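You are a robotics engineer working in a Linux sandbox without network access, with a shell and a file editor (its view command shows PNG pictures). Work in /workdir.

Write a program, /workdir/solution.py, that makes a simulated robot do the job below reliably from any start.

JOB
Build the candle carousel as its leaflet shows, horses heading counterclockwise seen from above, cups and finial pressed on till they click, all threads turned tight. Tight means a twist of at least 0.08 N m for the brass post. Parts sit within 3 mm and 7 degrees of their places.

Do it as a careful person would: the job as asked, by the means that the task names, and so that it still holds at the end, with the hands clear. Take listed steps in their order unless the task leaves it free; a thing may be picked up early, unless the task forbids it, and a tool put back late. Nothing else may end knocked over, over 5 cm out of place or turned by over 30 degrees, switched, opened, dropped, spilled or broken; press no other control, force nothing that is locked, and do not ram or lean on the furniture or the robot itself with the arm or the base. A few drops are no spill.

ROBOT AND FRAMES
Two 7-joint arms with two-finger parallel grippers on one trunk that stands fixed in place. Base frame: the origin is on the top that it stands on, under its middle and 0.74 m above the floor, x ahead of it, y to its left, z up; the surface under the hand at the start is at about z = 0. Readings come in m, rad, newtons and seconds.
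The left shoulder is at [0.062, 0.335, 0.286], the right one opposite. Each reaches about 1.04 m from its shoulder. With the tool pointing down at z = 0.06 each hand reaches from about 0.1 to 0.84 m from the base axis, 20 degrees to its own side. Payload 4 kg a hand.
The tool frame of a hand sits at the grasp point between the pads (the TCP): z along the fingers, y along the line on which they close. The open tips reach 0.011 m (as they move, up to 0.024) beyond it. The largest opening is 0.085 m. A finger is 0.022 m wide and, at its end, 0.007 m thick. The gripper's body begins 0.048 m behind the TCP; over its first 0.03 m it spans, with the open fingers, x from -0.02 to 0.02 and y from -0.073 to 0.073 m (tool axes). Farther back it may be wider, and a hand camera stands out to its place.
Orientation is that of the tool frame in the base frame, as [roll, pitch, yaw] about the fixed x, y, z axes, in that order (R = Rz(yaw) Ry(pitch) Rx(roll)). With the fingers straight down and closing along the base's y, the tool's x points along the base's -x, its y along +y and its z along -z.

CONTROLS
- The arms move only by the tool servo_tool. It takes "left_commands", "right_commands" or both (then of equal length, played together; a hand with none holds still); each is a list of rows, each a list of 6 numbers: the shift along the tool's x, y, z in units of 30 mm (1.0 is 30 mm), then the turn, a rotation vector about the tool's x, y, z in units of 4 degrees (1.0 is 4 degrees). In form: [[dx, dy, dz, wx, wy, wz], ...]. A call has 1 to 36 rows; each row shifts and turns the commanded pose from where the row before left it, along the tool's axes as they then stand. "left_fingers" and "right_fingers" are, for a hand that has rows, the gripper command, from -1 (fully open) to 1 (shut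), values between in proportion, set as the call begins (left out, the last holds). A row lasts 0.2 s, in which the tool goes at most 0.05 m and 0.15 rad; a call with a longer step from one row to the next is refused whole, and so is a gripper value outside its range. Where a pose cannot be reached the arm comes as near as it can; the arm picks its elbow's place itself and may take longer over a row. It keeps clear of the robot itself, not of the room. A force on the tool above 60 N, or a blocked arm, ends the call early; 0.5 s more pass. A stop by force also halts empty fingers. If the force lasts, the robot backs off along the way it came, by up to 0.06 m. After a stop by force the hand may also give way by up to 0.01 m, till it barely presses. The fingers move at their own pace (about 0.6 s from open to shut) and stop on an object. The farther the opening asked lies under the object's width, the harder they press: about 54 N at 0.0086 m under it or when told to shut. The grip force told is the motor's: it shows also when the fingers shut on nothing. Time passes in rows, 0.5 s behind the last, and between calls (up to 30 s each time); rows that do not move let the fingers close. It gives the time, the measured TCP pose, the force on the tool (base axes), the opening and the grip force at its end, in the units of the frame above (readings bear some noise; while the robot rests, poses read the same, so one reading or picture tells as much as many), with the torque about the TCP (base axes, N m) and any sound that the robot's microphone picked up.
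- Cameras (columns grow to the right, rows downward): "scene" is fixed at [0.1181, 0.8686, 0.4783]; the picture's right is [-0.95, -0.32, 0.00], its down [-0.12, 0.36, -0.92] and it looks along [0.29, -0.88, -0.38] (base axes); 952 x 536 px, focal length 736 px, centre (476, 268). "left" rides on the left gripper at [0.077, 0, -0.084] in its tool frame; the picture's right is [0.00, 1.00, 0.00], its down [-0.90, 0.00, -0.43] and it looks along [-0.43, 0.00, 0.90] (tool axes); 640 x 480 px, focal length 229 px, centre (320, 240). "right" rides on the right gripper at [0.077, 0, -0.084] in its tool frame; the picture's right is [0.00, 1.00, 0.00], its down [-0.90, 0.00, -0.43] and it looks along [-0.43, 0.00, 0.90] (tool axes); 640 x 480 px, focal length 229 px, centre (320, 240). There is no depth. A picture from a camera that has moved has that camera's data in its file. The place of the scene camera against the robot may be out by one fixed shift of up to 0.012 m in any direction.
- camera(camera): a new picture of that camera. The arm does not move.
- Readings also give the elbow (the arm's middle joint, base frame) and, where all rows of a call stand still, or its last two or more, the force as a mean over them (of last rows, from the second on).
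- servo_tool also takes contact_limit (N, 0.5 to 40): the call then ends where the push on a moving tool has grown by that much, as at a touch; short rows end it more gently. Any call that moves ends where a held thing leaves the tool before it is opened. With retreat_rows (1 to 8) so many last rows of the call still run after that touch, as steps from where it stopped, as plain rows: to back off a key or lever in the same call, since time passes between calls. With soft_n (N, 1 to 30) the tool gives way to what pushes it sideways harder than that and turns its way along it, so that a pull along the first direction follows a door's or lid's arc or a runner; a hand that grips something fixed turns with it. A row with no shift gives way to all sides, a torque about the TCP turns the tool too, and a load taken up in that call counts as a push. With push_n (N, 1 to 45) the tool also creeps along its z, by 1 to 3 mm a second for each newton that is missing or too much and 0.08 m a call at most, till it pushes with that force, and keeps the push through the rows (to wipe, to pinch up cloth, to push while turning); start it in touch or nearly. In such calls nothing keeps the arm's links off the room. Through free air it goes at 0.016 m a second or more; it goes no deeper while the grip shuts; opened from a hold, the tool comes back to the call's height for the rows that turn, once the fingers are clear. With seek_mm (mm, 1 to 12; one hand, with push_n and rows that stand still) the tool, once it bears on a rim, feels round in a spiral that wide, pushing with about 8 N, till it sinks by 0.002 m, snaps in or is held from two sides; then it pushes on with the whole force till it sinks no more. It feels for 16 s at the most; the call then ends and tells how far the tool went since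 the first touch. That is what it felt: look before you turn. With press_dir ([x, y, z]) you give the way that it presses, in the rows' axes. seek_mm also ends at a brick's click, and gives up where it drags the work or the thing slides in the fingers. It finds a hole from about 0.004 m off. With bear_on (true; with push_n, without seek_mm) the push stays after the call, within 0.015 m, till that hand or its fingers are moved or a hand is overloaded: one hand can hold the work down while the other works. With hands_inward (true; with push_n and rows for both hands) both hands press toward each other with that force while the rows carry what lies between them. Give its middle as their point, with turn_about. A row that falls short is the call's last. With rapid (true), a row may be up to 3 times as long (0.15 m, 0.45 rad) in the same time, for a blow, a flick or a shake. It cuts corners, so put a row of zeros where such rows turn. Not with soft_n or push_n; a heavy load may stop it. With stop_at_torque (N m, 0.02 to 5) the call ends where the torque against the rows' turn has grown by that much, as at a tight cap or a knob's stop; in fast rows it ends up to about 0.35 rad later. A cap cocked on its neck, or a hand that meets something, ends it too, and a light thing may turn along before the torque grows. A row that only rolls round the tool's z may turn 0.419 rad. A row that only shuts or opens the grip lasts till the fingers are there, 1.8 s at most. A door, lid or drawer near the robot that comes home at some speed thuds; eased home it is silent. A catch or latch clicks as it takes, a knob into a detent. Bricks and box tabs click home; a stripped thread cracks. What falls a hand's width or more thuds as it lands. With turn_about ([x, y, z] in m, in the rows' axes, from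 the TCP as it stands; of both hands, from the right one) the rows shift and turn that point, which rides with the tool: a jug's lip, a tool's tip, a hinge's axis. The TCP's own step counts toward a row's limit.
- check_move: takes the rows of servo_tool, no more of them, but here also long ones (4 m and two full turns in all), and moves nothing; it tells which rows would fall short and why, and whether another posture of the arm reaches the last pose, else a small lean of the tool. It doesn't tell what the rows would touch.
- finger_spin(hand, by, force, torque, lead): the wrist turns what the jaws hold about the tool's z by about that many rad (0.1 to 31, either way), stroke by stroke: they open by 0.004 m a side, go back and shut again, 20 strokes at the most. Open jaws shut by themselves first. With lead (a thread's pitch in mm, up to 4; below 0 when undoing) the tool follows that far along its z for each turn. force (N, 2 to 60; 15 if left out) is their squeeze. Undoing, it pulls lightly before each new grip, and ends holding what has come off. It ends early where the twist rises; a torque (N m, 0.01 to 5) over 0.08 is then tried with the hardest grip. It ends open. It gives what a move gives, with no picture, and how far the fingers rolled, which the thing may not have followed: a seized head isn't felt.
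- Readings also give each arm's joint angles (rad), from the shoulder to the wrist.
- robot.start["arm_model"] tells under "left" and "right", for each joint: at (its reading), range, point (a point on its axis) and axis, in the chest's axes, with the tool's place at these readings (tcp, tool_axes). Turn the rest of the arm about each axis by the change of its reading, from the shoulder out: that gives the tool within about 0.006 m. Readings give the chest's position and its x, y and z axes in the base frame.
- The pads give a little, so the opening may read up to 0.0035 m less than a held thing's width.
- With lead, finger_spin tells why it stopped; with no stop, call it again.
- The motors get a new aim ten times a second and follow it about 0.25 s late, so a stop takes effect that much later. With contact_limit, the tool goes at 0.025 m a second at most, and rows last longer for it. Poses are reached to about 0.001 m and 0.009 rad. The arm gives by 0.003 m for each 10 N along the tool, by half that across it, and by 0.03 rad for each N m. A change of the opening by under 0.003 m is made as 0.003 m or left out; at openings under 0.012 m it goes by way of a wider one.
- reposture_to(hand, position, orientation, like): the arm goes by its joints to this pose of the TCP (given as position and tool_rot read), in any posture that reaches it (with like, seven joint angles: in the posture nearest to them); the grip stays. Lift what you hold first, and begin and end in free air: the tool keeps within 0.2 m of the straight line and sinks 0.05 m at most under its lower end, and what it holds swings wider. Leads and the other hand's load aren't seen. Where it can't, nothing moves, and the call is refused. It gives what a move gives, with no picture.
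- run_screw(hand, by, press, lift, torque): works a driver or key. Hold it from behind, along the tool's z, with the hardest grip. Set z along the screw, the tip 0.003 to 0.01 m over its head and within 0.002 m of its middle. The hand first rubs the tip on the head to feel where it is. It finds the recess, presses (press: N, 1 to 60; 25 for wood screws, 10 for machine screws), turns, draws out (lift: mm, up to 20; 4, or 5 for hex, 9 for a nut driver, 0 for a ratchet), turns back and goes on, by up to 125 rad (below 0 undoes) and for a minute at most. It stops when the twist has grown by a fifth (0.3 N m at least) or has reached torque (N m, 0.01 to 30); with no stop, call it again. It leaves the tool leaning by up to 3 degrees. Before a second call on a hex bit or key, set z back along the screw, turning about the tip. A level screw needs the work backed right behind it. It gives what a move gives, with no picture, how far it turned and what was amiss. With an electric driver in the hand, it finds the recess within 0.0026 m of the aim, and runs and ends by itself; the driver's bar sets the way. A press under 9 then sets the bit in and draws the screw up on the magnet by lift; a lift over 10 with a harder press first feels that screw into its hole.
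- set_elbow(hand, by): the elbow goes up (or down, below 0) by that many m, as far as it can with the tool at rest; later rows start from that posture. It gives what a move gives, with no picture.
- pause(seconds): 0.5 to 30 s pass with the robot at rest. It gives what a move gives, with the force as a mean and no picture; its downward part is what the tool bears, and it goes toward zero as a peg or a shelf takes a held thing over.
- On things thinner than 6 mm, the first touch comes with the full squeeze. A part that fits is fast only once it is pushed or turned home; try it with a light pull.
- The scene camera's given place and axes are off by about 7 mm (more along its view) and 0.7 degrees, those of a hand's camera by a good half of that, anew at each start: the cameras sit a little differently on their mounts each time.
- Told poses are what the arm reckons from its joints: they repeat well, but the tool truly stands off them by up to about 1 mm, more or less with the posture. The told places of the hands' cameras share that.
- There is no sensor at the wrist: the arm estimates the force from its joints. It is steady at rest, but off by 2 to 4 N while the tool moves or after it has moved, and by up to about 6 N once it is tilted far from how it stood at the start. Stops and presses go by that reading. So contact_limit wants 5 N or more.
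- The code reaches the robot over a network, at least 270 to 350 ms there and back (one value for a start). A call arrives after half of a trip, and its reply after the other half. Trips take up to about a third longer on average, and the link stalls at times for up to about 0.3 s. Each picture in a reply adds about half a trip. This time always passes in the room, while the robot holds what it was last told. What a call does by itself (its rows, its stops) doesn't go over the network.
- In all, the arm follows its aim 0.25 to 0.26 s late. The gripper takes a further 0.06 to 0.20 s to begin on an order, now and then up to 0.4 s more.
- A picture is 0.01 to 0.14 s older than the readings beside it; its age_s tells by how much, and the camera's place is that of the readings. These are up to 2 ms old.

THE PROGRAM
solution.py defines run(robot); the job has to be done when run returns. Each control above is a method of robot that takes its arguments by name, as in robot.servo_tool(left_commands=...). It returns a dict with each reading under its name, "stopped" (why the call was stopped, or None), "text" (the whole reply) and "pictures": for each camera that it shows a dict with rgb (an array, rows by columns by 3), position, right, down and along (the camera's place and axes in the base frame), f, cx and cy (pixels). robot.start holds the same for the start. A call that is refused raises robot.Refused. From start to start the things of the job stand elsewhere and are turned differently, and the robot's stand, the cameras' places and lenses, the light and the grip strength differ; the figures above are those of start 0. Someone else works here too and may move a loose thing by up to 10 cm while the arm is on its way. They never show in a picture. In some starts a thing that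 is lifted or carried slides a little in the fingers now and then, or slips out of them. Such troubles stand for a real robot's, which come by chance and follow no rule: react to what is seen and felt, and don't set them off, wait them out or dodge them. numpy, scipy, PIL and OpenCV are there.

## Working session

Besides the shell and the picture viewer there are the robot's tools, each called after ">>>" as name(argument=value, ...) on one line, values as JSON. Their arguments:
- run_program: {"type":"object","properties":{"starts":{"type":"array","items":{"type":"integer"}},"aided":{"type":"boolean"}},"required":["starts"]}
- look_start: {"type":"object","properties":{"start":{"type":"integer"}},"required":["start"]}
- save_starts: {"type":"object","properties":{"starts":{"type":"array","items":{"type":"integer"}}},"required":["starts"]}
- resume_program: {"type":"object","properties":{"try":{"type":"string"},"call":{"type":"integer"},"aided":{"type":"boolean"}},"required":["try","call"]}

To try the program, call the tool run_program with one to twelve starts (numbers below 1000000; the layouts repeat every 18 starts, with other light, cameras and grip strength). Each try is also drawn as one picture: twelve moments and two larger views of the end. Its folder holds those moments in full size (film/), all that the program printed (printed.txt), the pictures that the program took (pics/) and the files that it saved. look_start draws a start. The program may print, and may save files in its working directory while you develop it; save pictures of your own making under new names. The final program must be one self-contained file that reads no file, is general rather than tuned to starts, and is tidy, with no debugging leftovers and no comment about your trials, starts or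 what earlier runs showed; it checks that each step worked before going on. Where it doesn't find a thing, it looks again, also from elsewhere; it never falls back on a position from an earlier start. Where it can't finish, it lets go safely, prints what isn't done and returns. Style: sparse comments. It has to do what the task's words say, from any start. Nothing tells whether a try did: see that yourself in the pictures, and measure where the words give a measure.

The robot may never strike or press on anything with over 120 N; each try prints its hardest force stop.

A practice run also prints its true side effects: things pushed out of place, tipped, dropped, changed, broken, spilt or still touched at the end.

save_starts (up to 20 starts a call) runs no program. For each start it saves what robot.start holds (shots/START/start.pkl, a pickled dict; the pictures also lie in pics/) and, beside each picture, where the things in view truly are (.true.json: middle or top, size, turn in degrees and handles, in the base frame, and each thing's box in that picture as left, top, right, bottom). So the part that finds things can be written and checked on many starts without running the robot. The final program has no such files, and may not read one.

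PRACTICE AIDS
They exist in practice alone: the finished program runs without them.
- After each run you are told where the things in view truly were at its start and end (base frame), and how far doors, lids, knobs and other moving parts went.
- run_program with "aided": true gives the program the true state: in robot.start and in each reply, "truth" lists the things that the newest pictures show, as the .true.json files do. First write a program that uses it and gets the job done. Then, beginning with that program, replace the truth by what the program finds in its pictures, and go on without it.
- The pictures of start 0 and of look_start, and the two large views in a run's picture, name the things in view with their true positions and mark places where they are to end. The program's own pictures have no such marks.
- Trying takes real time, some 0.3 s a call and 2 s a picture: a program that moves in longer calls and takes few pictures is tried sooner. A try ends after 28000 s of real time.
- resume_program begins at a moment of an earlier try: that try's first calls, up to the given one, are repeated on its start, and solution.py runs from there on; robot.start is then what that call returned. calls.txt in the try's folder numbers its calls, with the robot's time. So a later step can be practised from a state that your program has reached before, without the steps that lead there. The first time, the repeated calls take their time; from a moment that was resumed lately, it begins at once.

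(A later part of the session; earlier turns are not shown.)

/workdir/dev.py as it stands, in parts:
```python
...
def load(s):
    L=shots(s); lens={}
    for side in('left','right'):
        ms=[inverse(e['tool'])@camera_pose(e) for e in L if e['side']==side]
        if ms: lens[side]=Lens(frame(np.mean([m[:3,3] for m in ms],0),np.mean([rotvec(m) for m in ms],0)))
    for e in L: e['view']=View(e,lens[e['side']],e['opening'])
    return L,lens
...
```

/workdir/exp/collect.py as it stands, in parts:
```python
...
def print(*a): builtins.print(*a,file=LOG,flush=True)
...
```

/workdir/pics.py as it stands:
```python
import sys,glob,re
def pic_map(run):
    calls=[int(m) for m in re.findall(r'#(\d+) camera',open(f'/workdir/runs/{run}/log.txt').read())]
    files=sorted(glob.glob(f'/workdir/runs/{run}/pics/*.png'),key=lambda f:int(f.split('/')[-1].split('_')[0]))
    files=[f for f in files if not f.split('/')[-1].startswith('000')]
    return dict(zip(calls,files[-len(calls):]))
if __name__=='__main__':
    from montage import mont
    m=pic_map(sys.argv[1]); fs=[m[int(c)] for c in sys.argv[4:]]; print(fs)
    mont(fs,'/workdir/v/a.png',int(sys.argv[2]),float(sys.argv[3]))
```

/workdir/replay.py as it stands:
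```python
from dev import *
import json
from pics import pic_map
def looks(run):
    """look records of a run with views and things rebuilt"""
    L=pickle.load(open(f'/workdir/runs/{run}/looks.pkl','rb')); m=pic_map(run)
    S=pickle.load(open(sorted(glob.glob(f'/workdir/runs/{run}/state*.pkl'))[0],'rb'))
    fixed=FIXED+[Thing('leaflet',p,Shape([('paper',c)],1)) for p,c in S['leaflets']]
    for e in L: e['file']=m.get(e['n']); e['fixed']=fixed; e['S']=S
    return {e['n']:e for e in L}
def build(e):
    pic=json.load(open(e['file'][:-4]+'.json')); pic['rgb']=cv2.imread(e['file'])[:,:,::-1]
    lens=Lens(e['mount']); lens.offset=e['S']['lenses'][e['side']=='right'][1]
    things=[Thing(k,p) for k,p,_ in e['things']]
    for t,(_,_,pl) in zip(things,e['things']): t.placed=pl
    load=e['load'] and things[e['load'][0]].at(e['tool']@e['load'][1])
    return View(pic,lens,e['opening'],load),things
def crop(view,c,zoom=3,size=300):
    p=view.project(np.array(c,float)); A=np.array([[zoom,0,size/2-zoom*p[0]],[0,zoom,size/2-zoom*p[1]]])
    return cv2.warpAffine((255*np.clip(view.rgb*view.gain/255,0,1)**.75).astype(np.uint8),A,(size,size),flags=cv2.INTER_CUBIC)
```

>>> resume_program(try="023_start61", call=225, aided=true)

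```text
start 61: the program ran to its end; ended at 691 s after 2 calls; force stops 0; side effects: none; picture: runs/024_start61/film.png
truly, at the start (base frame, m): carousel base middle [0.333, 0.07, 0.016], turned -90.0 degrees; carousel turntable middle [0.286, 0.382, 0.067], turned 123.0 degrees; carousel horse middle [0.195, 0.507, 0.029], turned 119.0 degrees; carousel horse middle [0.251, 0.226, 0.029], turned -66.0 degrees; carousel horse middle [0.404, 0.452, 0.029], turned -72.0 degrees; striped canopy middle [0.457, 0.27, 0.021], turned -107.0 degrees; wooden fan middle [0.433, -0.155, 0.013], turned -80.0 degrees; short red candle middle [0.157, -0.338, 0.027], turned 77.0 degrees; short red candle middle [0.143, -0.005, 0.027], turned -12.0 degrees; short red candle middle [0.243, -0.209, 0.027], turned -62.0 degrees; short red candle middle [0.202, -0.005, 0.027], turned 102.0 degrees; brass post middle [0.464, 0.394, 0.086], turned -3.0 degrees; yellow finial middle [0.488, -0.003, 0.012], turned 106.0 degrees; candle cup middle [0.137, 0.104, 0.013], turned -10.0 degrees; candle cup middle [0.183, -0.133, 0.013], turned 137.0 degrees; candle cup middle [0.122, -0.081, 0.013], turned -180.0 degrees
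truly, at the end (base frame, m): carousel base middle [0.326, 0.068, 0.016], turned -93.0 degrees; carousel turntable middle [0.286, 0.382, 0.067], turned 123.0 degrees; carousel horse middle [0.195, 0.507, 0.029], turned 119.0 degrees; carousel horse middle [0.251, 0.226, 0.029], turned -66.0 degrees; carousel horse middle [0.404, 0.452, 0.029], turned -72.0 degrees; striped canopy middle [0.457, 0.27, 0.021], turned -107.0 degrees; wooden fan middle [0.433, -0.155, 0.013], turned -80.0 degrees; short red candle middle [0.157, -0.338, 0.027], turned 77.0 degrees; short red candle middle [0.143, -0.005, 0.027], turned -12.0 degrees; short red candle middle [0.243, -0.209, 0.027], turned -62.0 degrees; short red candle middle [0.202, -0.005, 0.027], turned 102.0 degrees; brass post middle [0.326, 0.068, 0.109], turned -124.0 degrees; yellow finial middle [0.488, -0.003, 0.012], turned 106.0 degrees; candle cup middle [0.27, 0.13, 0.035], turned -46.0 degrees; candle cup middle [0.389, 0.124, 0.035], turned 13.0 degrees; candle cup middle [0.264, 0.012, 0.035], turned 43.0 degrees
{'stopped': "stopped in row 8 (left hand): the force on the tool changed by as much as was asked; the commanded pose now lies on the row's line, as far along as the tool got", 'time': 633.6, 'left_position': [0.3263, 0.0683, 0.1665], 'left_tool_rot': [-3.14, 0.004, -2.642], 'left_ft_force': [4.0, -1.3, -0.4], 'left_moment': [0.25, 0.3, -0.06], 'left_width': 0.012, 'left_joint angles': [0.129, 0.489, -0.897, 1.941, 0.478, 0.935, 1.381]}
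[{'name': 'carousel base', 'centre': [0.326, 0.068, 0.016], 'size': [0.212, 0.212, 0.032], 'yaw': -92.0, 'tilt': 0, 'foot_top_z': [0.0, 0.032]}, {'name': 'brass post', 'centre': [0.326, 0.068, 0.112], 'size': [0.029, 0.029, 0.172], 'yaw': -155.0, 'tilt': 0, 'foot_top_z': [0.026, 0.198]}]
{'stopped': None, 'time': 690.7, 'left_position': [0.3253, 0.0676, 0.1644], 'left_tool_rot': [-3.138, 0.018, -2.091], 'left_ft_force': [1.6, -2.0, 1.6], 'left_moment': [0.45, 0.19, -0.12], 'left_width': 0.0185, 'left_joint angles': [0.262, 0.435, -0.716, 1.944, 0.384, 0.901, 0.916], 'fingers rolled': 12.008, 'strokes': 6}
time: 690.7
left_position: [0.3253, 0.0676, 0.1644]
left_tool_rot: [-3.138, 0.018, -2.091]
left_ft_force: [1.6, -2.0, 1.6]
left_mean force: [1.58, -1.99, 1.57]
left_moment: [0.45, 0.19, -0.12]
left_width: 0.0185
left_grip_force: 0.1
left_joint angles: [0.262, 0.435, -0.716, 1.944, 0.384, 0.901, 0.916]
left_elbow: [0.229, 0.2921, 0.6689]
right_position: [0.3099, -0.5801, 0.3555]
right_tool_rot: [3.14, 0.004, -0.789]
right_ft_force: [1.5, 2.3, 2.6]
right_mean force: [1.36, 2.24, 2.56]
right_moment: [-0.35, 0.31, 0.01]
right_width: 0.0275
right_grip_force: 0.1
right_joint angles: [-0.848, 0.103,
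```

```bash
cd /workdir && cat > solution.py <<'E'
import numpy as np
def run(robot):
    r = robot.finger_spin(hand='left', by=12, force=20, torque=0.13, lead=1)
    print({k: (np.round(v, 4).tolist() if isinstance(v, (list, float, np.ndarray)) else v) for k, v in r.items() if k in ('time', 'left_position', 'left_width', 'stopped', 'heard', 'strokes', 'fingers rolled')})
E
ls runs/023_start61/film | head -20; ls runs/023_start61/
```

```text
00_0s.png
01_58s.png
02_107s.png
03_206s.png
04_342s.png
05_487s.png
06_768s.png
07_1060s.png
08_1340s.png
09_1650s.png
10_1934s.png
11_2335s.png
calls.txt
film
film.png
log.txt
looks.pkl
pics
printed.txt
solution.py
state109.pkl
state129.pkl
state149.pkl
state171.pkl
state186.pkl
state210.pkl
state263.pkl
state288.pkl
state306.pkl
state327.pkl
state349.pkl
state372.pkl
state406.pkl
state424.pkl
state443.pkl
state459.pkl
state486.pkl
state505.pkl
state523.pkl
state556.pkl
state575.pkl
state593.pkl
state611.pkl
state644.pkl
state664.pkl
state682.pkl
state715.pkl
state74.pkl
```

>>> resume_program(try="023_start61", call=225)

```text
start 61: the program ran to its end; ended at 690 s after 1 calls; force stops 0; side effects: none; picture: runs/025_start61/film.png
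truly, at the start (base frame, m): carousel base middle [0.333, 0.07, 0.016], turned -90.0 degrees; carousel turntable middle [0.286, 0.382, 0.067], turned 123.0 degrees; carousel horse middle [0.195, 0.507, 0.029], turned 119.0 degrees; carousel horse middle [0.251, 0.226, 0.029], turned -66.0 degrees; carousel horse middle [0.404, 0.452, 0.029], turned -72.0 degrees; striped canopy middle [0.457, 0.27, 0.021], turned -107.0 degrees; wooden fan middle [0.433, -0.155, 0.013], turned -80.0 degrees; short red candle middle [0.157, -0.338, 0.027], turned 77.0 degrees; short red candle middle [0.143, -0.005, 0.027], turned -12.0 degrees; short red candle middle [0.243, -0.209, 0.027], turned -62.0 degrees; short red candle middle [0.202, -0.005, 0.027], turned 102.0 degrees; brass post middle [0.464, 0.394, 0.086], turned -3.0 degrees; yellow finial middle [0.488, -0.003, 0.012], turned 106.0 degrees; candle cup middle [0.137, 0.104, 0.013], turned -10.0 degrees; candle cup middle [0.183, -0.133, 0.013], turned 137.0 degrees; candle cup middle [0.122, -0.081, 0.013], turned -180.0 degrees
truly, at the end (base frame, m): carousel base middle [0.326, 0.068, 0.016], turned -93.0 degrees; carousel turntable middle [0.286, 0.382, 0.067], turned 123.0 degrees; carousel horse middle [0.195, 0.507, 0.029], turned 119.0 degrees; carousel horse middle [0.251, 0.226, 0.029], turned -66.0 degrees; carousel horse middle [0.404, 0.452, 0.029], turned -72.0 degrees; striped canopy middle [0.457, 0.27, 0.021], turned -107.0 degrees; wooden fan middle [0.433, -0.155, 0.013], turned -80.0 degrees; short red candle middle [0.157, -0.338, 0.027], turned 77.0 degrees; short red candle middle [0.143, -0.005, 0.027], turned -12.0 degrees; short red candle middle [0.243, -0.209, 0.027], turned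 -62.0 degrees; short red candle middle [0.202, -0.005, 0.027], turned 102.0 degrees; brass post middle [0.326, 0.068, 0.11], turned -126.0 degrees; yellow finial middle [0.488, -0.003, 0.012], turned 106.0 degrees; candle cup middle [0.27, 0.13, 0.035], turned -45.0 degrees; candle cup middle [0.388, 0.125, 0.035], turned 13.0 degrees; candle cup middle [0.264, 0.012, 0.035], turned 43.0 degrees
{'stopped': None, 'time': 690.2, 'left_position': [0.326, 0.0686, 0.171], 'left_width': 0.0189, 'fingers rolled': 12.008, 'strokes': 6}
```

```bash
cd /workdir && python3 stats.py 023_start61 | tail -16 | cut -c1-420; grep -n -B6 -A3 "did not get there" runs/023_start61/log.txt runs/023_start66/log.txt | cut -d- -f2- | cut -c1-170; sed -n '250,335p' runs/023_start38/log.txt | grep -v camera | tail -32 | cut -c1-190
```

```text
 hors | r41/50 | hov0.66 0.69 -0.11 | SETDOWN 
 hors | r30/30 | hov0.40 0.71 -0.08 | hand -1,-0,0 | B0.86 -2,-2 | SEEK | B0.87 -1,-1 | pl 0.68 1.00 
 hors | l51/40 | hov0.63 0.66 -0.12 | SETDOWN 
 hors | r30/30 | hov0.57 0.65 0.46 | hand 0,1,0 | B0.88 -1,-1 | SEEK | B0.90 -1,-1 | pl 0.51 0.92 | B0.81 -1,-1 
 cand | l0/0 | hov0.75 0.62 | hand -0,-0,0 | B0.88 1,-0 | B0.87 1,-0 | pl 0.80 0.86 
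 cand | l0/0 | hov0.77 0.63 | hand 2,-0,0 | B0.80 2,-0 | B0.78 1,-0 | pl 0.78 0.87 
 cand | l0/0 | hov0.86 0.79 | *DROP candle 4/13 [193.1 -23.1 75.8] yaw 26.6 lean 12.3 | !!dropped | B0.80 1,-0 | *found candle [191.5 -21.8  0. ] yaw 0.0 lean 0.0 TRUTH [192. -22. 27.] z [0.0, 0.053] yaw -3.0 tilt 0 (mine [191.5 -21.8 25.8]) | B0.78 1,0 | *found candle [191.6 -22.  0. ] yaw 0.0 lean 0.0 TRUTH [192. -22. 27.] z [0.0, 0.053] yaw -3.0 tilt 0 (mine [191.6 -22.  25.8]) 
 cand | l0/0 | hov0.77 0.66 | hand 2,-1,1 | B0.82 2,-0 | B0.80 2,-1 | pl 0.71 0.86 
 cand | l10/10 | hov0.84 0.83 | !!the hand did not get there 
 cand | SETDOWN 
 cand | r10/10 | hov0.80 0.65 | hand 0,-0,1 | B0.85 -0,-1 | B0.87 0,-1 | pl 0.81 0.89 
 cano | l0/0 | hov0.80 0.86 | *DROP canopy 2/27 [448.7 239.9 64.8] yaw 40.6 lean 24.0 | !!dropped | B0.72 1,-0 | *found canopy [448.8 242.8  0. ] yaw 42.4 lean 0.0 TRUTH [450. 243. 21.] z [0.0, 0.042] yaw -108.0 tilt 0 (mine [448.8 242.8 21. ]) | B0.72 1,-0 | *found canopy [448.8 242.9  0. ] yaw 42.2 lean 0.0 TRUTH [450. 243. 21.] z [0.0, 0.042] yaw -108.0 tilt 0 (mine [448.8 242.9 21. ]) 
 cano | l0/0 | hov0.76 0.85 | hand -0,0,-0 | B0.87 1,0 | B0.85 1,-0 | pl 0.69 0.91 
 fan | l0/0 | hov0.80 0.97 | hand 0,0,-1 | B0.81 1,-0 | B0.78 1,-0 | pl 0.75 0.95 
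 fini | r28/60 | hov0.86 0.88 | *DROP finial 1/36 [484.8 19.4 78.6] yaw 93.6 lean 99.6 | !!dropped | B0.74 -1,-1 | *found finial [ 485.1 -103.6  11.4] yaw 79.8 lean 88.0 TRUTH [488. -84. 12.] z [-0.006, 0.029] yaw -8.0 tilt 86 (mine [488.7 -83.8 12.1]) | B0.77 -1,-1 | *found finial [ 485. -103.7  11.4] yaw 79.6 lean 88.0 TRUTH [488. -84. 12.] z [-0.006, 0.029] yaw -8.0 tilt 86 (mine [488.6 -83.9 12.1]) 
 fini | r28/60 | hov0.88 0.88 | hand -1,0,-1 | B0.09 -1,-1 | B0.87 -1,-1 | SEEK | snap | B0.71 -2,0 | pl 0.87 1.00 | B0.84 -1,-1 | !!The carousel is built.
742-  #581 servo left=2 t1800 [ 158.5 -337.3   55.9] F [ 2. -1. -0.] w29.6  {'left hand out of reach, approached as far as the arm can': "row 1 (row 1: the arm would meet
743-  #582 servo left=1 t1801 [ 158.5 -337.2   55.8] F [ 2. -1.  0.] w29.6  {'left hand out of reach, approached as far as the arm can': "row 1 (row 1: the arm would meet
744-  #583 servo left=3 fingers=0.885 t1803 [ 158.5 -337.2   55.8] F [ 2. -1.  0.] w14.1  
745-  #584 servo left=6 t1807 [ 186.5 -319.9  111.3] F [ 0. -1. -2.] w14.1  
746- fetched [ 155.8 -338.4    0. ] yaw 0.0 lean 0.0 TRUTH [ 157. -338.   27.] z [0.0, 0.053] yaw 77.0 tilt 0 (mine [ 155.8 -338.4   25.8])
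747- place tilt 10 cam -0.2
runs/023_start61/log.txt:748:PRINT Trouble: the hand did not get there
749-  #585 servo left=3 fingers=0.885 t1815 [ 186.6 -320.   110.9] F [ 0. -0. -2.] w14.1  
750- review missing {} []
751-== candle state585 real 2203
-
115- base True snug 0.80 [333.1 269.8   0. ] yaw 0.2 lean 0.0 TRUTH [333. 270.  16.] z [0.0, 0.032] yaw -90.0 tilt 0 (mine [333.1 269.8  16. ])
116-NOTE found cup  [120.3 221.3   0. ] yaw 0.0 lean 0.0 TRUTH [120. 221.  13.] z [0.0, 0.026] yaw -103.0 tilt 0 (mine [120.3 221.3  13. ])
117- review missing {} []
118-== cup state106 real 340
119- plan right charge 0.27 part [186.4 229.8   0. ] yaw 0.0 lean 0.0 tilts 0/0 cam 0.0 w 0.0208
120-  #108 servo right=36 fingers=0.134 t324 [181.1 229.5  93.6] F [ 0. -0. -0.] w37.2  
runs/023_start66/log.txt:121:PRINT Trouble: the hand did not get there
122-  #109 servo right=12 fingers=-1.0 t327 [218.7 170.7 229.5] F [ 0.  1. -1.] w85.2  
123-  #110 camera right
124-  #111 servo right=13 fingers=-1.0 t331 [240.1 266.8 230. ] F [ 0. -0. -1.] w85.2  
  #244 servo right=11 fingers=-1.0 t719 [ 309.9 -350.1  270.4] F [0. 1. 1.] w84.8  
  #246 servo right=10 fingers=-1.0 t723 [ 311.  -530.3  270.4] F [1. 1. 2.] w84.8  
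  #248 servo right=6 fingers=-1.0 t725 [ 310.3 -710.   269.7] F [ 0. -0.  1.] w84.8  
  #250 servo right=6 t728 [ 309.4 -578.8  355.5] F [-1. -0. -0.] w84.8  
  #251 repos  t732 [ 310.1 -579.9  355.4] F [-0.  0.  1.] w84.8  
 base True snug 0.79 [333.5  70.2   0. ] yaw 0.2 lean 0.0 TRUTH [333.  71.  16.] z [0.0, 0.032] yaw -90.0 tilt 0 (mine [333.5  70.2  16. ]) [332.8  69.8  36. ] yaw -45.4 lean 0.0TRUTH [333. 
 review missing {'horse': 1} [('carousel horse', [0.266, 0.075, 0.046], 47), ('carousel horse', [0.116, 0.247, 0.029], 0), ('carousel horse', [0.306, 0.46, 0.029], 0)]
== horse state251 real 923
 plan right charge 6.17 part [116.  247.1   0. ] yaw 73.9 lean 0.0 tilts 30/30 cam 0.5 w 0.012
  #253 servo right=21 fingers=0.341 t767 [ 447.  -157.4  318.1] F [-1. -1.  2.] w28.3  
  #254 servo right=21 fingers=0.341 t772 [101.  197.3 104.6] F [ 1. -1.  1.] w28.3  
  #256 servo right=11 contact_limit=9 t776 [110.9 228.9  53.9] F [ 1. -2.  2.] w28.3  
 hover score 0.31 snug 0.72  flipped -0.47 TRUTH [116. 247.  29.] z [0.0, 0.057] yaw 75.0 tilt 0 (mine [115.5 247.8  28.5])
  #257 servo right=2 t777 [110.1 229.7  51.2] F [ 0. -2.  2.] w28.3  
  #258 servo right=3 fingers=0.92 t779 [110.1 229.6  51.1] F [ 0. -2.  2.] w12.0  
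  #259 servo right=6 t781 [101.4 198.  106.1] F [ 1. -1.  0.] w12.0  
 fetched [115.4 247.3   0. ] yaw 74.9 lean 0.0 TRUTH [116. 247.  29.] z [0.0, 0.057] yaw 75.0 tilt 0 (mine [115.5 247.8  28.5])
 place tilt 30 cam 0.5
  #262 servo right=31 t789 [290.9  55.3 114.2] F [-1.  0.  2.] w12.0  
 in hand TRUTH [304.  42.  92.] z [0.063, 0.121] yaw -46.0 tilt 0 (mine [304.4  41.9  91.6])
 base True snug 0.74 [332.7  70.7   0. ] yaw 0.5 lean 0.0 TRUTH [333.  71.  16.] z [0.0, 0.032] yaw -90.0 tilt 0 (mine [332.7  70.7  16. ]) [332.3  69.4  36. ] yaw 6.0 lean 0.0TRUTH [333.  7
  #264 servo right=9 t793 [318.5  28.2 105.9] F [-1.  0.  2.] w12.0  
  #265 servo right=1 t794 [317.5  29.  106. ] F [-1.  0.  2.] w12.0  
 insert at [336.3  30.5  40. ] yaw 6.0 lean 0.0 foot [336.   30.9  54.9] yaw 5.8 lean 0.2
  #266 servo right=11 contact_limit=6 t796 [317.3  29.6  99.2] F [-1. -1.  3.] w12.0 stopped in row 6 (right hand): the force on the tool changed by as muc 
  #267 servo right=5 push_n=8 seek_mm=3 t814 [314.1  28.6  98.7] F [-0. -2. 10.] w12.0  {'the right tool went since the first touch': [-0.0033, -0.001, -0.0002]}
  #268 servo right=7 contact_limit=6 t816 [313.6  29.3  98.6] F [-1.  0.  2.] w12.0 stopped in row 3 (right hand): the force on the tool changed by as muc 
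  #269 servo right=5 push_n=8 seek_mm=3 t833 [313.4  25.9  99.1] F [ 1.  2. 11.] w12.0  {'the right tool went since the first touch': [-0.0006, -0.0035, 0.0003]}
  #270 servo right=8 contact_limit=6 t834 [312.9  25.5  99.1] F [-1. -1.  3.] w12.0 stopped in row 3 (right hand): the force on the tool changed by as muc 
PRINT Trouble: the horse does not go in
  #271 servo right=3 fingers=0.92 t836 [313.   25.6  99.1] F [-1. -1.  2.] w12.0  
  #272 servo right=3 t837 [313.   26.2 110.7] F [-1. -1.  1.] w12.0  
```

```bash
cd /workdir && cat > t21.py <<'E'
import pickle,sys,numpy as np
L=pickle.load(open(f'runs/{sys.argv[1]}/looks.pkl','rb')); name=sys.argv[2]; lo=int(sys.argv[3]); last=None
for e in L:
    if e['n']<lo or not e['truth']: continue
    s=[(tuple(np.round(np.array(t['centre'])*1000).astype(int).tolist()),int(t['yaw']),t['tilt']) for t in e['truth'] if name in t['name']]
    if s!=last and s: print(e['n'],e['caller'],s)
    last=s or last
E
python3 t21.py 023_start61 horse 440 | cut -c1-170 | awk 'NR<=45'
```

```text
442 deliver [((400, 392, 7), -38, 91), ((339, 105, 69), 167, 0), ((356, 40, 69), 46, 0)]
462 come_down [((300, 280, 29), 120, 0), ((339, 105, 69), 167, 0), ((356, 40, 69), 46, 0)]
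469 deliver [((292, 60, 90), -75, 1), ((339, 105, 69), 167, 0), ((356, 40, 69), 46, 0)]
476 deliver [((291, 57, 69), -75, 0), ((338, 105, 69), 167, 0), ((356, 40, 69), 46, 0)]
662 deliver [((309, 102, 69), -152, 0), ((365, 66, 69), 88, 0), ((306, 37, 55), -74, 91)]
680 deliver [((309, 102, 69), -152, 0), ((365, 65, 69), 88, 0), ((306, 37, 55), -74, 91)]
749 deliver [((309, 102, 69), -152, 0), ((365, 66, 69), 88, 0), ((306, 37, 55), -74, 91)]
```

```bash
cd /workdir && sed -n '/== canopy state644/,/== fan/p' runs/023_start61/log.txt | cut -c1-200; python3 pics.py 023_start61 3 0.66 608 654 662
```

```text
== canopy state644 real 2423
 plan left charge 1.48 part [448.8 242.9   0. ] yaw 42.2 lean 0.0 tilts 0/0 cam 0.0 w 0.0288
  #646 servo left=18 fingers=-0.054 t2012 [448.8 242.1 110.5] F [ 2. -1.  0.] w45.1  
  #647 camera left
  #648 servo left=9 contact_limit=9 t2015 [448.3 242.8  58.6] F [ 1. -2.  1.] w45.1  
 hover score 0.76 snug 0.85  TRUTH [450. 243.  21.] z [0.0, 0.042] yaw -108.0 tilt 0 (mine [448.6 242.7  21. ])
  #649 servo left=2 t2016 [448.5 242.9  54.3] F [ 0. -1.  2.] w45.1  
  #650 servo left=3 fingers=0.525 t2019 [448.5 242.8  54.4] F [ 0. -1.  2.] w28.8  
  #651 servo left=5 t2021 [449.  242.6 109.8] F [ 2. -2. -2.] w28.8  
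 fetched [448.6 242.7   0. ] yaw 42.3 lean 0.0 TRUTH [450. 243.  21.] z [0.0, 0.042] yaw -108.0 tilt 0 (mine [448.6 242.7  21. ])
 place tilt 0 cam -0.0
  #654 servo left=35 t2030 [326.6  67.4 262.8] F [ 1. -3. -1.] w28.8  
  #655 camera left
 in hand TRUTH [326.  68. 229.] z [0.208, 0.25] yaw 43.0 tilt 0 (mine [326.4  67.9 229.4])
 base True snug 0.87 [327.   66.9   0. ] yaw -2.2 lean 0.0 TRUTH [328.  67.  16.] z [0.0, 0.032] yaw -92.0 tilt 0 (mine [327.   66.9  16. ])
  #656 servo left=2 t2032 [327.8  66.2 255.1] F [ 2. -4.  1.] w28.8  
  #657 servo left=1 t2033 [326.2  66.3 255.5] F [ 3. -3.  0.] w28.8  
  #658 servo left=1 t2034 [326.9  67.  255. ] F [ 2. -3.  0.] w28.8  
 insert at [327.   66.9 106. ] yaw -167.3 lean 0.0 foot [326.8  67.2 200.6] yaw -167.2 lean 0.2
  #659 servo left=26 contact_limit=6 t2040 [327.   67.6 160.8] F [ 2. -1.  2.] w28.8 stopped in row 26 (left hand): the force on the tool changed by as muc 
 inserted, foot [327.   68.  106.4] yaw -167.2 lean 0.1
  #660 servo left=3 fingers=0.158 t2042 [327.3  67.5 160.8] F [ 2. -1.  1.] w35.9  
  #661 servo left=5 t2044 [327.   67.6 216. ] F [ 2. -0. -2.] w36.3  
  #662 camera left
 base True snug 0.85 [326.4  67.1   0. ] yaw -2.2 lean 0.0 TRUTH [327.  67.  16.] z [0.0, 0.032] yaw -92.0 tilt 0 (mine [326.4  67.1  16. ])
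 placed score 0.69 seen 0.91 TRUTH [326.  67. 127.] z [0.106, 0.148] yaw 59.0 tilt 0 (mine [325.6  67.4 127. ])
  #663 servo left=30 t2052 [311.  579.2 357.6] F [ 2. -1.  1.] w36.3  
  #664 repos  t2055 [310.5 579.5 355.8] F [ 2. -2.  0.] w35.9  
== fan state664 real 2503Traceback (most recent call last):
  File "/workdir/pics.py", line 9, in <module>
    m=pic_map(sys.argv[1]); fs=[m[int(c)] for c in sys.argv[4:]]; print(fs)
                                ~^^^^^^^^
KeyError: 608
```

View /workdir/v/a.png

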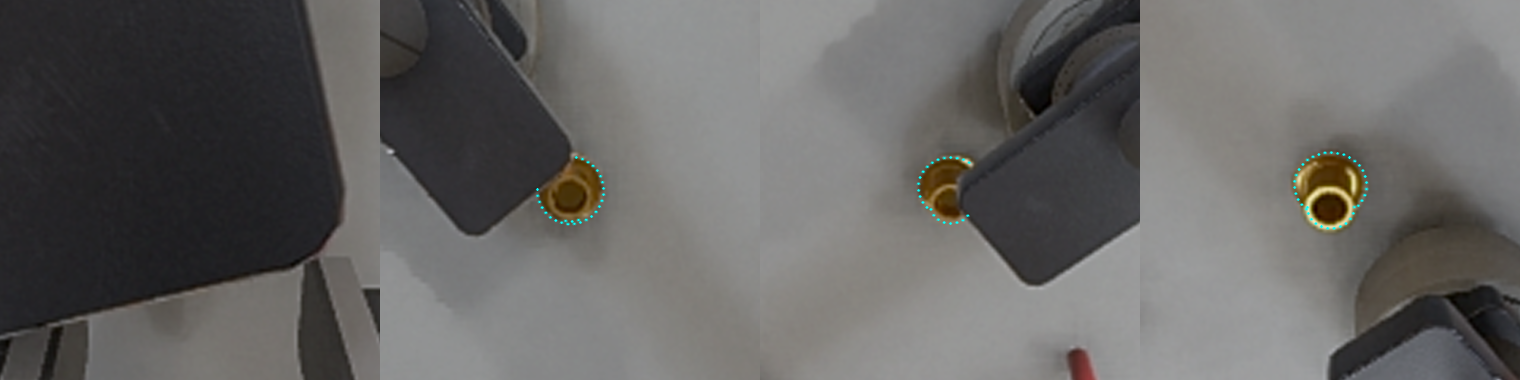

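```bash
cd /workdir && sed -i 's/if s!=last and s:/if (s!=last and s) or len(sys.argv)>4 and e["n"]<int(sys.argv[4]):/' t21.py && python3 t21.py 023_start61 horse 476 670 | cut -c1-130 | awk '{print $1,$2,$3,$4,$5,$6,$7, NF}' | tr '\n' ';' | cut -c1-2500; python3 pics.py 023_start61 2 1 655 662
```

```text
476 deliver [((291, 57, 69), -75, 0), 17;478 tour [((291, 57, 69), -75, 0), 17;480 tour [((291, 57, 69), -75, 0), 17;482 tour [((291, 57, 69), -75, 0), 17;484 tour [((291, 57, 69), -75, 0), 17;489 come_down [((291, 57, 69), -75, 0), 17;497 deliver [((291, 57, 69), -75, 0), 17;503 deliver [((291, 57, 69), -75, 0), 17;508 come_down [((291, 57, 69), -75, 0), 17;516 deliver [((291, 57, 69), -75, 0), 17;522 deliver [((291, 57, 69), -75, 0), 17;526 come_down [((291, 57, 69), -75, 0), 17;538 tour [((291, 57, 69), -75, 0), 17;540 tour [((291, 57, 69), -75, 0), 17;542 tour [((291, 57, 69), -75, 0), 17;544 tour [((291, 57, 69), -75, 0), 17;548 tour [((291, 57, 69), -75, 0), 17;550 tour [((291, 57, 69), -75, 0), 17;552 tour [((291, 57, 69), -75, 0), 17;554 tour [((291, 57, 69), -75, 0), 17;559 come_down [((291, 57, 69), -75, 0), 17;567 deliver [((291, 57, 69), -75, 0), 17;573 deliver [((291, 57, 69), -75, 0), 17;579 come_down [((291, 57, 69), -75, 0), 17;597 come_down [((291, 57, 69), -75, 0), 17;605 deliver [((291, 57, 69), -75, 0), 17;610 deliver [((291, 57, 69), -75, 0), 17;614 come_down [((291, 57, 69), -75, 0), 17;626 tour [((291, 57, 69), -75, 0), 17;628 tour [((291, 57, 69), -75, 0), 17;630 tour [((291, 57, 69), -75, 0), 17;632 tour [((291, 57, 69), -75, 0), 17;636 tour [((291, 57, 69), -75, 0), 17;638 tour [((291, 57, 69), -75, 0), 17;640 tour [((291, 57, 69), -75, 0), 17;642 tour [((291, 57, 69), -75, 0), 17;647 come_down [((291, 57, 69), -75, 0), 17;655 deliver [((291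, 57, 69), -75, 0), 17;662 deliver [((309, 102, 69), -152, 0), 17;667 come_down [((309, 102, 69), -152, 0), 17;680 deliver [((309, 102, 69), -152, 0), 17;749 deliver [((309, 102, 69), -152, 0), 17;
['/workdir/runs/023_start61/pics/715_left.png', '/workdir/runs/023_start61/pics/723_left.png']
```

View /workdir/v/a.png

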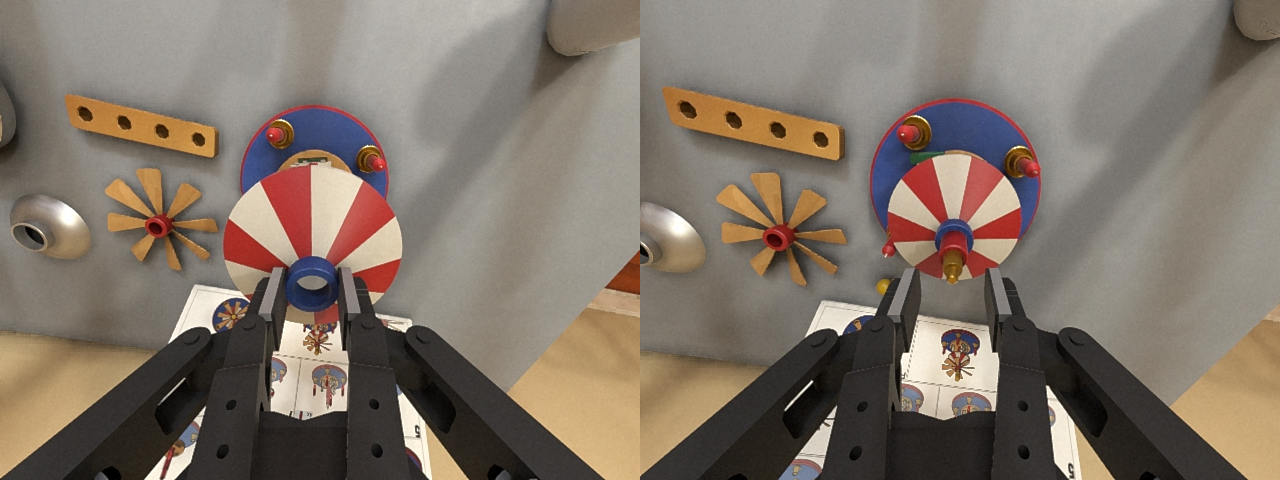

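```bash
cd /workdir && cat > t22.py <<'E'
import pickle,sys,glob,numpy as np
for f in sorted(glob.glob('runs/02[0-9]_*/looks.pkl')+glob.glob('runs/0[3-9]*/looks.pkl')):
    if len(sys.argv)>1 and not f.startswith('runs/'+sys.argv[1]): continue
    L=pickle.load(open(f,'rb')); out=[]
    for a,b in zip(L,L[1:]):
        if a['load'] and a['caller']=='deliver' and not b['load'] and b['caller']=='deliver' and a['truth'] and b['truth']:
            kind=a['things'][a['load'][0]][0]
            if kind in('canopy','fan','finial','candle'):
                g=lambda e,n:[t for t in e['truth'] if n in t['name']]
                ta,tb=g(a,'turntable'),g(b,'turntable')
                if ta and tb: out.append(f"{kind[:4]} {(tb[0]['yaw']-ta[0]['yaw']+180)%360-180:.0f}"+('!' if any(t['tilt']>3 for t in g(b,'horse')) else ''))
    if out: print(f[5:16],' | '.join(out))
E
python3 t22.py; grep -h -A3 "insert at.* 106\. \]" runs/02[0-3]*/log.txt | grep "contact_limit" | sed -E 's/.*(t[0-9]+ \[[^]]*\] F \[[^]]*\]) w[0-9.]+ (stopped in row [0-9]+)?.*/\1 \2/' | head -30
```

```text
020_start23 cand 0 | cand 0 | cand 0 | cand 0 | cano 0 | fan 2
020_start27 cand 0 | cand 0 | cand 0 | cand 0 | cano 0 | fan 0 | fini 0
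021_start37 cand 0 | cand -1 | cand 0 | cand 0 | cano 0 | fan 0 | fini 0
021_start41 cand 0 | cand 0 | cand -1 | cand 0 | cano 0 | fan 0 | fini 0
021_start44 cand -1 | cand 0 | cand 0 | cand 0 | cano 0 | fan 0 | fini 0
021_start46 cand 0 | cand 0 | cand 0 | cand 0 | cano 0 | fan 0 | fini 0
021_start47 cand 0 | cand 0 | cand 0 | cand 0 | cano 0 | fan 0 | fini 0
022_start58 cand 0 | cand 0 | cand 0 | cand 0 | cano 0 | fan 0 | fini 0
022_start61 cand 0 | cand 0 | cand 0 | cand 0 | cano 0 | fan 0
022_start69 cand 0 | cand 0 | cand 0 | cand 0 | cano 0 | fan 0 | fini 0
023_start45 cand 0 | cand 0 | cand 0 | cand 0 | cano 1 | fan 0 | fini 0
023_start60 cand 1 | cand 0 | cand 0
023_start61 cand 0 | cand 0 | cand 0 | cand 0 | cano -77! | fan 0!
023_start66 cand 0 | cand 0 | cand 0 | cand 0 | cano 0 | fan 0 | fini 0
t988 [ 335.3 -141.1  160.9] F [ 1. -1.  2.] stopped in row 25
t1004 [330.8 -28.9 158.9] F [3. 1. 4.] 
t1100 [336.3 169.7 160.3] F [1. 0. 1.] stopped in row 25
t1252 [ 332.9 -142.2  161. ] F [ 0. -1.  2.] stopped in row 24
t1057 [335.1  70.2 160.6] F [ 0.  0. -1.] stopped in row 25
t1445 [314.2  52.5 160.5] F [-1. -2.  3.] stopped in row 24
t1130 [352.3 -33.9 161.1] F [1. 0. 1.] stopped in row 24
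t1617 [340.4 372.3 161. ] F [1. 0. 2.] stopped in row 26
t2320 [333.4  68.3 161.1] F [ 1. -3.  1.] stopped in row 26
t1825 [328.  -29.5 160.4] F [ 2. -2.  1.] stopped in row 26
t2040 [327.   67.6 160.8] F [ 2. -1.  2.] stopped in row 26
t2098 [342.3 272.1 161.2] F [-2. -0.  2.] stopped in row 26
```

```bash
cd /workdir && for f in runs/02[0-3]_*/log.txt; do echo "$f: $(grep -E 'PRINT Trouble|NOTE slid' $f | grep -v dropped | sed 's/PRINT Trouble: the //; s/NOTE //' | uniq | head -5 | tr '\n' ';')"; done | sed 's/runs\///; s/\/log.txt//' | grep -v ': $' | cut -c1-200; grep -n -A8 "slipped out" runs/023_start66/log.txt | cut -c1-200 | head -3;  grep -B7 "slipped out" runs/023_start66/log.txt | cut -c1-220; grep -B8 -m1 "horse is not where" runs/023_start66/log.txt | cut -c1-200
```

```text
020_start19: horse slipped out;PRINT Trouble: a horse is missing;
020_start22: cup is not in the fingers;horse slipped out;PRINT Trouble: there is no way to get a horse to its place;
020_start23: post slipped out;base is not where it was;
021_start41: horse does not go in;
021_start46: turntable does not go in;
021_start48: cup is not where it was;
022_start58: cup did not click;cup is not in the fingers;slid 4.3;
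022_start60: cup is not where it was;cup did not click;PRINT Trouble: there is no way to get a cup to its place;
022_start61: cup did not click;cup is not where it was;hand met something over the candle;PRINT Trouble: there is no way to get a finial to its place;
022_start66: cup is not in the fingers;
022_start67: cup did not click;
022_start68: cup did not click;PRINT Trouble: a horse is missing;
022_start69: slid 7.8;
023_start38: horse does not go in;PRINT Trouble: a horse is missing;
023_start60: hand did not get there;
023_start61: post did not come tight;hand did not get there;
023_start66: cup is not in the fingers;hand did not get there;horse is not where it was;finial slipped out;
023_start68: hand did not get there;
950:PRINT Trouble: the finial slipped out
951-  #751 servo left=3 fingers=0.626 t2167 [441.  478.8  85.8] F [-3. -0.  0.] w15.6  
952-  #752 servo left=19 fingers=-1.0 t2172 [425.6 434.  214.5] F [-2. -2.  0.] w84.8  
 hover score 0.92 snug 0.88  TRUTH [464. 587.  12.] z [-0.001, 0.025] yaw 5.0 tilt 88 (mine [465.  587.5  12.1])
  #745 servo left=2 t2158 [447.1 585.2  25.6] F [-2. -2.  1.] w40.8  
  #746 servo left=3 fingers=0.626 t2159 [447.5 586.   25.6] F [-2. -2.  1.] w24.0  
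  #747 servo left=5 t2161 [446.9 585.8  81.3] F [-3. -1. -0.] w24.0  
 fetched [485.  589.2  11.4] yaw -175.2 lean 88.0 TRUTH [464. 587.  12.] z [-0.001, 0.025] yaw 5.0 tilt 88 (mine [465.  587.5  12.1])
 place tilt 40 cam 0.6
  #750 servo left=24 t2166 [441.1 479.   85.9] F [-3.  0.  0.] w15.6 stopped in row 15 (left hand): the held thing left the tool; the comma 
PRINT Trouble: the finial slipped out
 base True snug 0.84 [341.2 272.8   0. ] yaw -7.4 lean 0.0 TRUTH [341. 273.  16.] z [0.0, 0.032] yaw -97.0 tilt 0 (mine [341.2 272.8  16. ]) [340.7 272.7  36. ] yaw 82.0 lean 0.0TRUTH [341. 273. 103.]
 placed score 0.85 seen 1.00 TRUTH [341. 273. 103.] z [0.036, 0.17] yaw 83.0 tilt 0 (mine [340.7 272.7 103. ])
  #381 servo left=27 t1143 [309.2 580.3 356.5] F [-1. -3. -0.] w31.6  
== horse state381 real 1319
 plan right charge 5.79 part [502.7 279.6  -0. ] yaw -90.4 lean 0.0 tilts 40/40 cam 0.6 w 0.012
  #383 servo right=20 fingers=0.341 t1150 [ 620.6 -196.   300.6] F [ 0.  1. -0.] w27.6  
  #384 servo right=20 fingers=0.341 t1156 [503.  262.1 106.1] F [-1.  2. -2.] w27.6  
  #385 camera right
PRINT Trouble: the horse is not where it was
```

```bash
cd /workdir && python3 stats.py 023_start66 | grep -E "^ (hors|cup)" | cut -c1-330; python3 t21.py 023_start66 horse 380 | head -8 | cut -c1-150; cat t15.py | head -30
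```

```text
 cup | r0/0 | hov0.90 0.84 | !!the cup is not in the fingers | B0.82 -0,0 | *gone cup False [ 60.1 160.5  0. ] yaw 0.0 lean 0.0 | *found cup [120. 220.4  0. ] yaw 0.0 lean 0.0 TRUTH [120. 221. 13.] z [0.0, 0.026] yaw -103.0 tilt 0 (mine [120. 220.4 13. ]) | B0.80 -0,0 | *found cup [120.3 221.3  0. ] yaw 0.0 lean 0.0 TRUTH [120. 
 cup | r0/0 | !!the hand did not get there | B0.86 -0,0 
 cup | r0/0 | hov0.87 0.82 | hand 1,-1,0 | B0.78 -1,-0 | SEEK | snap35 | B0.82 -1,-0 | pl 0.91 1.00 
 cup | r10/10 | hov0.91 0.84 | *DROP cup 9/14 [250.2 326.5 59.8] yaw -51.2 lean 1.9 | !!dropped | B0.87 0,0 | *found cup [134.6 342.8 17.4] yaw -136.6 lean 103.0 TRUTH [143. 352. 13.] z [-0.011, 0.038] yaw 128.0 tilt 103 (mine [143.8 351.5 14.5]) 
 cup | l10/10 | hov-0.00 0.00 | hand ? | B0.80 0,0 | snap35 | B0.85 0,0 | pl 0.93 1.00 
 cup | r10/10 | hov0.78 0.78 | hand -1,2,1 | B0.84 -1,-1 | SEEK | snap25 | B0.87 -0,-1 | pl 0.91 1.00 
 cup | l43/60 | hov0.82 0.70 | hand 1,-2,0 | B0.92 1,-0 | SEEK | snap35 | B0.89 1,0 | pl 0.92 1.00 
 hors | r40/40 | !!the horse is not where it was | B0.81 -1,0 | B0.82 -0,0 | *found horse [276.8 653.8  7.2] yaw 29.1 lean 91.0 TRUTH [263. 679.  7.] z [-0.001, 0.014] yaw 30.0 tilt 91 (mine [263.4 679.  6.7]) | *found horse [276.3 653.7  7.2] yaw 29.1 lean 91.0 TRUTH [263. 679.  7.] z [-0.001, 0.014] yaw 30.0 tilt 91 (mine [262
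 hors | l30/30 | !!the horse is not where it was | B0.81 -1,0 
 hors | l30/30 | hov0.60 0.64 0.48 | *DROP horse 16/24 [343.6 296.4 227.9] yaw -127.8 lean 12.2 | !!dropped | B0.83 -1,0 | *found horse [366. 444.3  7.2] yaw -152.9 lean 91.0 TRUTH [379. 420.  7.] z [-0.001, 0.014] yaw -153.0 tilt 91 (mine [378.5 418.7  6.7]) | B0.85 -0,0 | *found horse [366. 444.5  7.2] yaw -153.3 lean 91.0 TRU
 hors | l30/30 | hov0.58 0.63 0.56 | hand 0,1,0 | B0.87 -0,0 | B0.88 -0,0 | pl 0.48 0.92 
 hors | l41/50 | hov0.65 0.55 -0.18 | SETDOWN 
 hors | r40/40 | hov0.39 0.59 -0.15 | hand -2,1,0 | B0.80 -1,0 | B0.82 -1,0 | pl 0.68 1.00 
 hors | l41/50 | hov0.64 0.69 -0.25 | SETDOWN 
 hors | l30/30 | hov0.55 0.68 0.44 | hand -0,-1,0 | B0.87 -0,0 | B0.89 -0,0 | pl 0.56 0.92 | B0.82 -0,0 
380 deliver [((263, 679, 7), 30, 91), ((405, 673, 29), -128, 0), ((503, 280, 29), -90, 0)]
475 tour [((263, 679, 7), 30, 91), ((405, 673, 29), -128, 0), ((379, 420, 7), -153, 91)]
502 deliver [((263, 679, 7), 30, 91), ((324, 310, 91), -156, 1), ((379, 420, 7), -153, 91)]
508 deliver [((263, 679, 7), 30, 91), ((325, 308, 69), -157, 0), ((379, 420, 7), -153, 91)]
530 come_down [((159, 22, 29), 29, 0), ((325, 308, 69), -157, 0), ((379, 420, 7), -153, 91)]
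538 deliver [((315, 241, 91), -37, 1), ((325, 308, 69), -157, 0), ((379, 420, 7), -153, 91)]
544 deliver [((319, 242, 69), -37, 0), ((326, 308, 69), -157, 0), ((379, 420, 7), -153, 91)]
564 come_down [((319, 242, 69), -37, 0), ((326, 308, 69), -157, 0), ((160, 20, 29), 90, 0)]
from replay import *
run=sys.argv[1]; L=looks(run); ims=[]
for n in map(int,sys.argv[3:]):
    e=L[n]; v,things=build(e); kind=sys.argv[2]
    t=v.load if v.load and v.load.kind==kind else min([t for t in things if t.kind==kind],key=lambda t:norm(t.middle-e['tool'][:3,3]))
    others=[o for o in e['fixed']+things if o.original is not t.original]
    ims.append(overlay(v,[t],t,others,size=380,zoom=max(60,t.shape.radius*1500)))
    print(n,np.round(t.pose[:3,3],4),np.round(agreement(t,v,others),2),[(u['centre'],u['yaw'],u['tilt']) for u in e['truth'] or [] if KIND.get(u['name'])==kind])
save(ims,min(len(ims),4))
```

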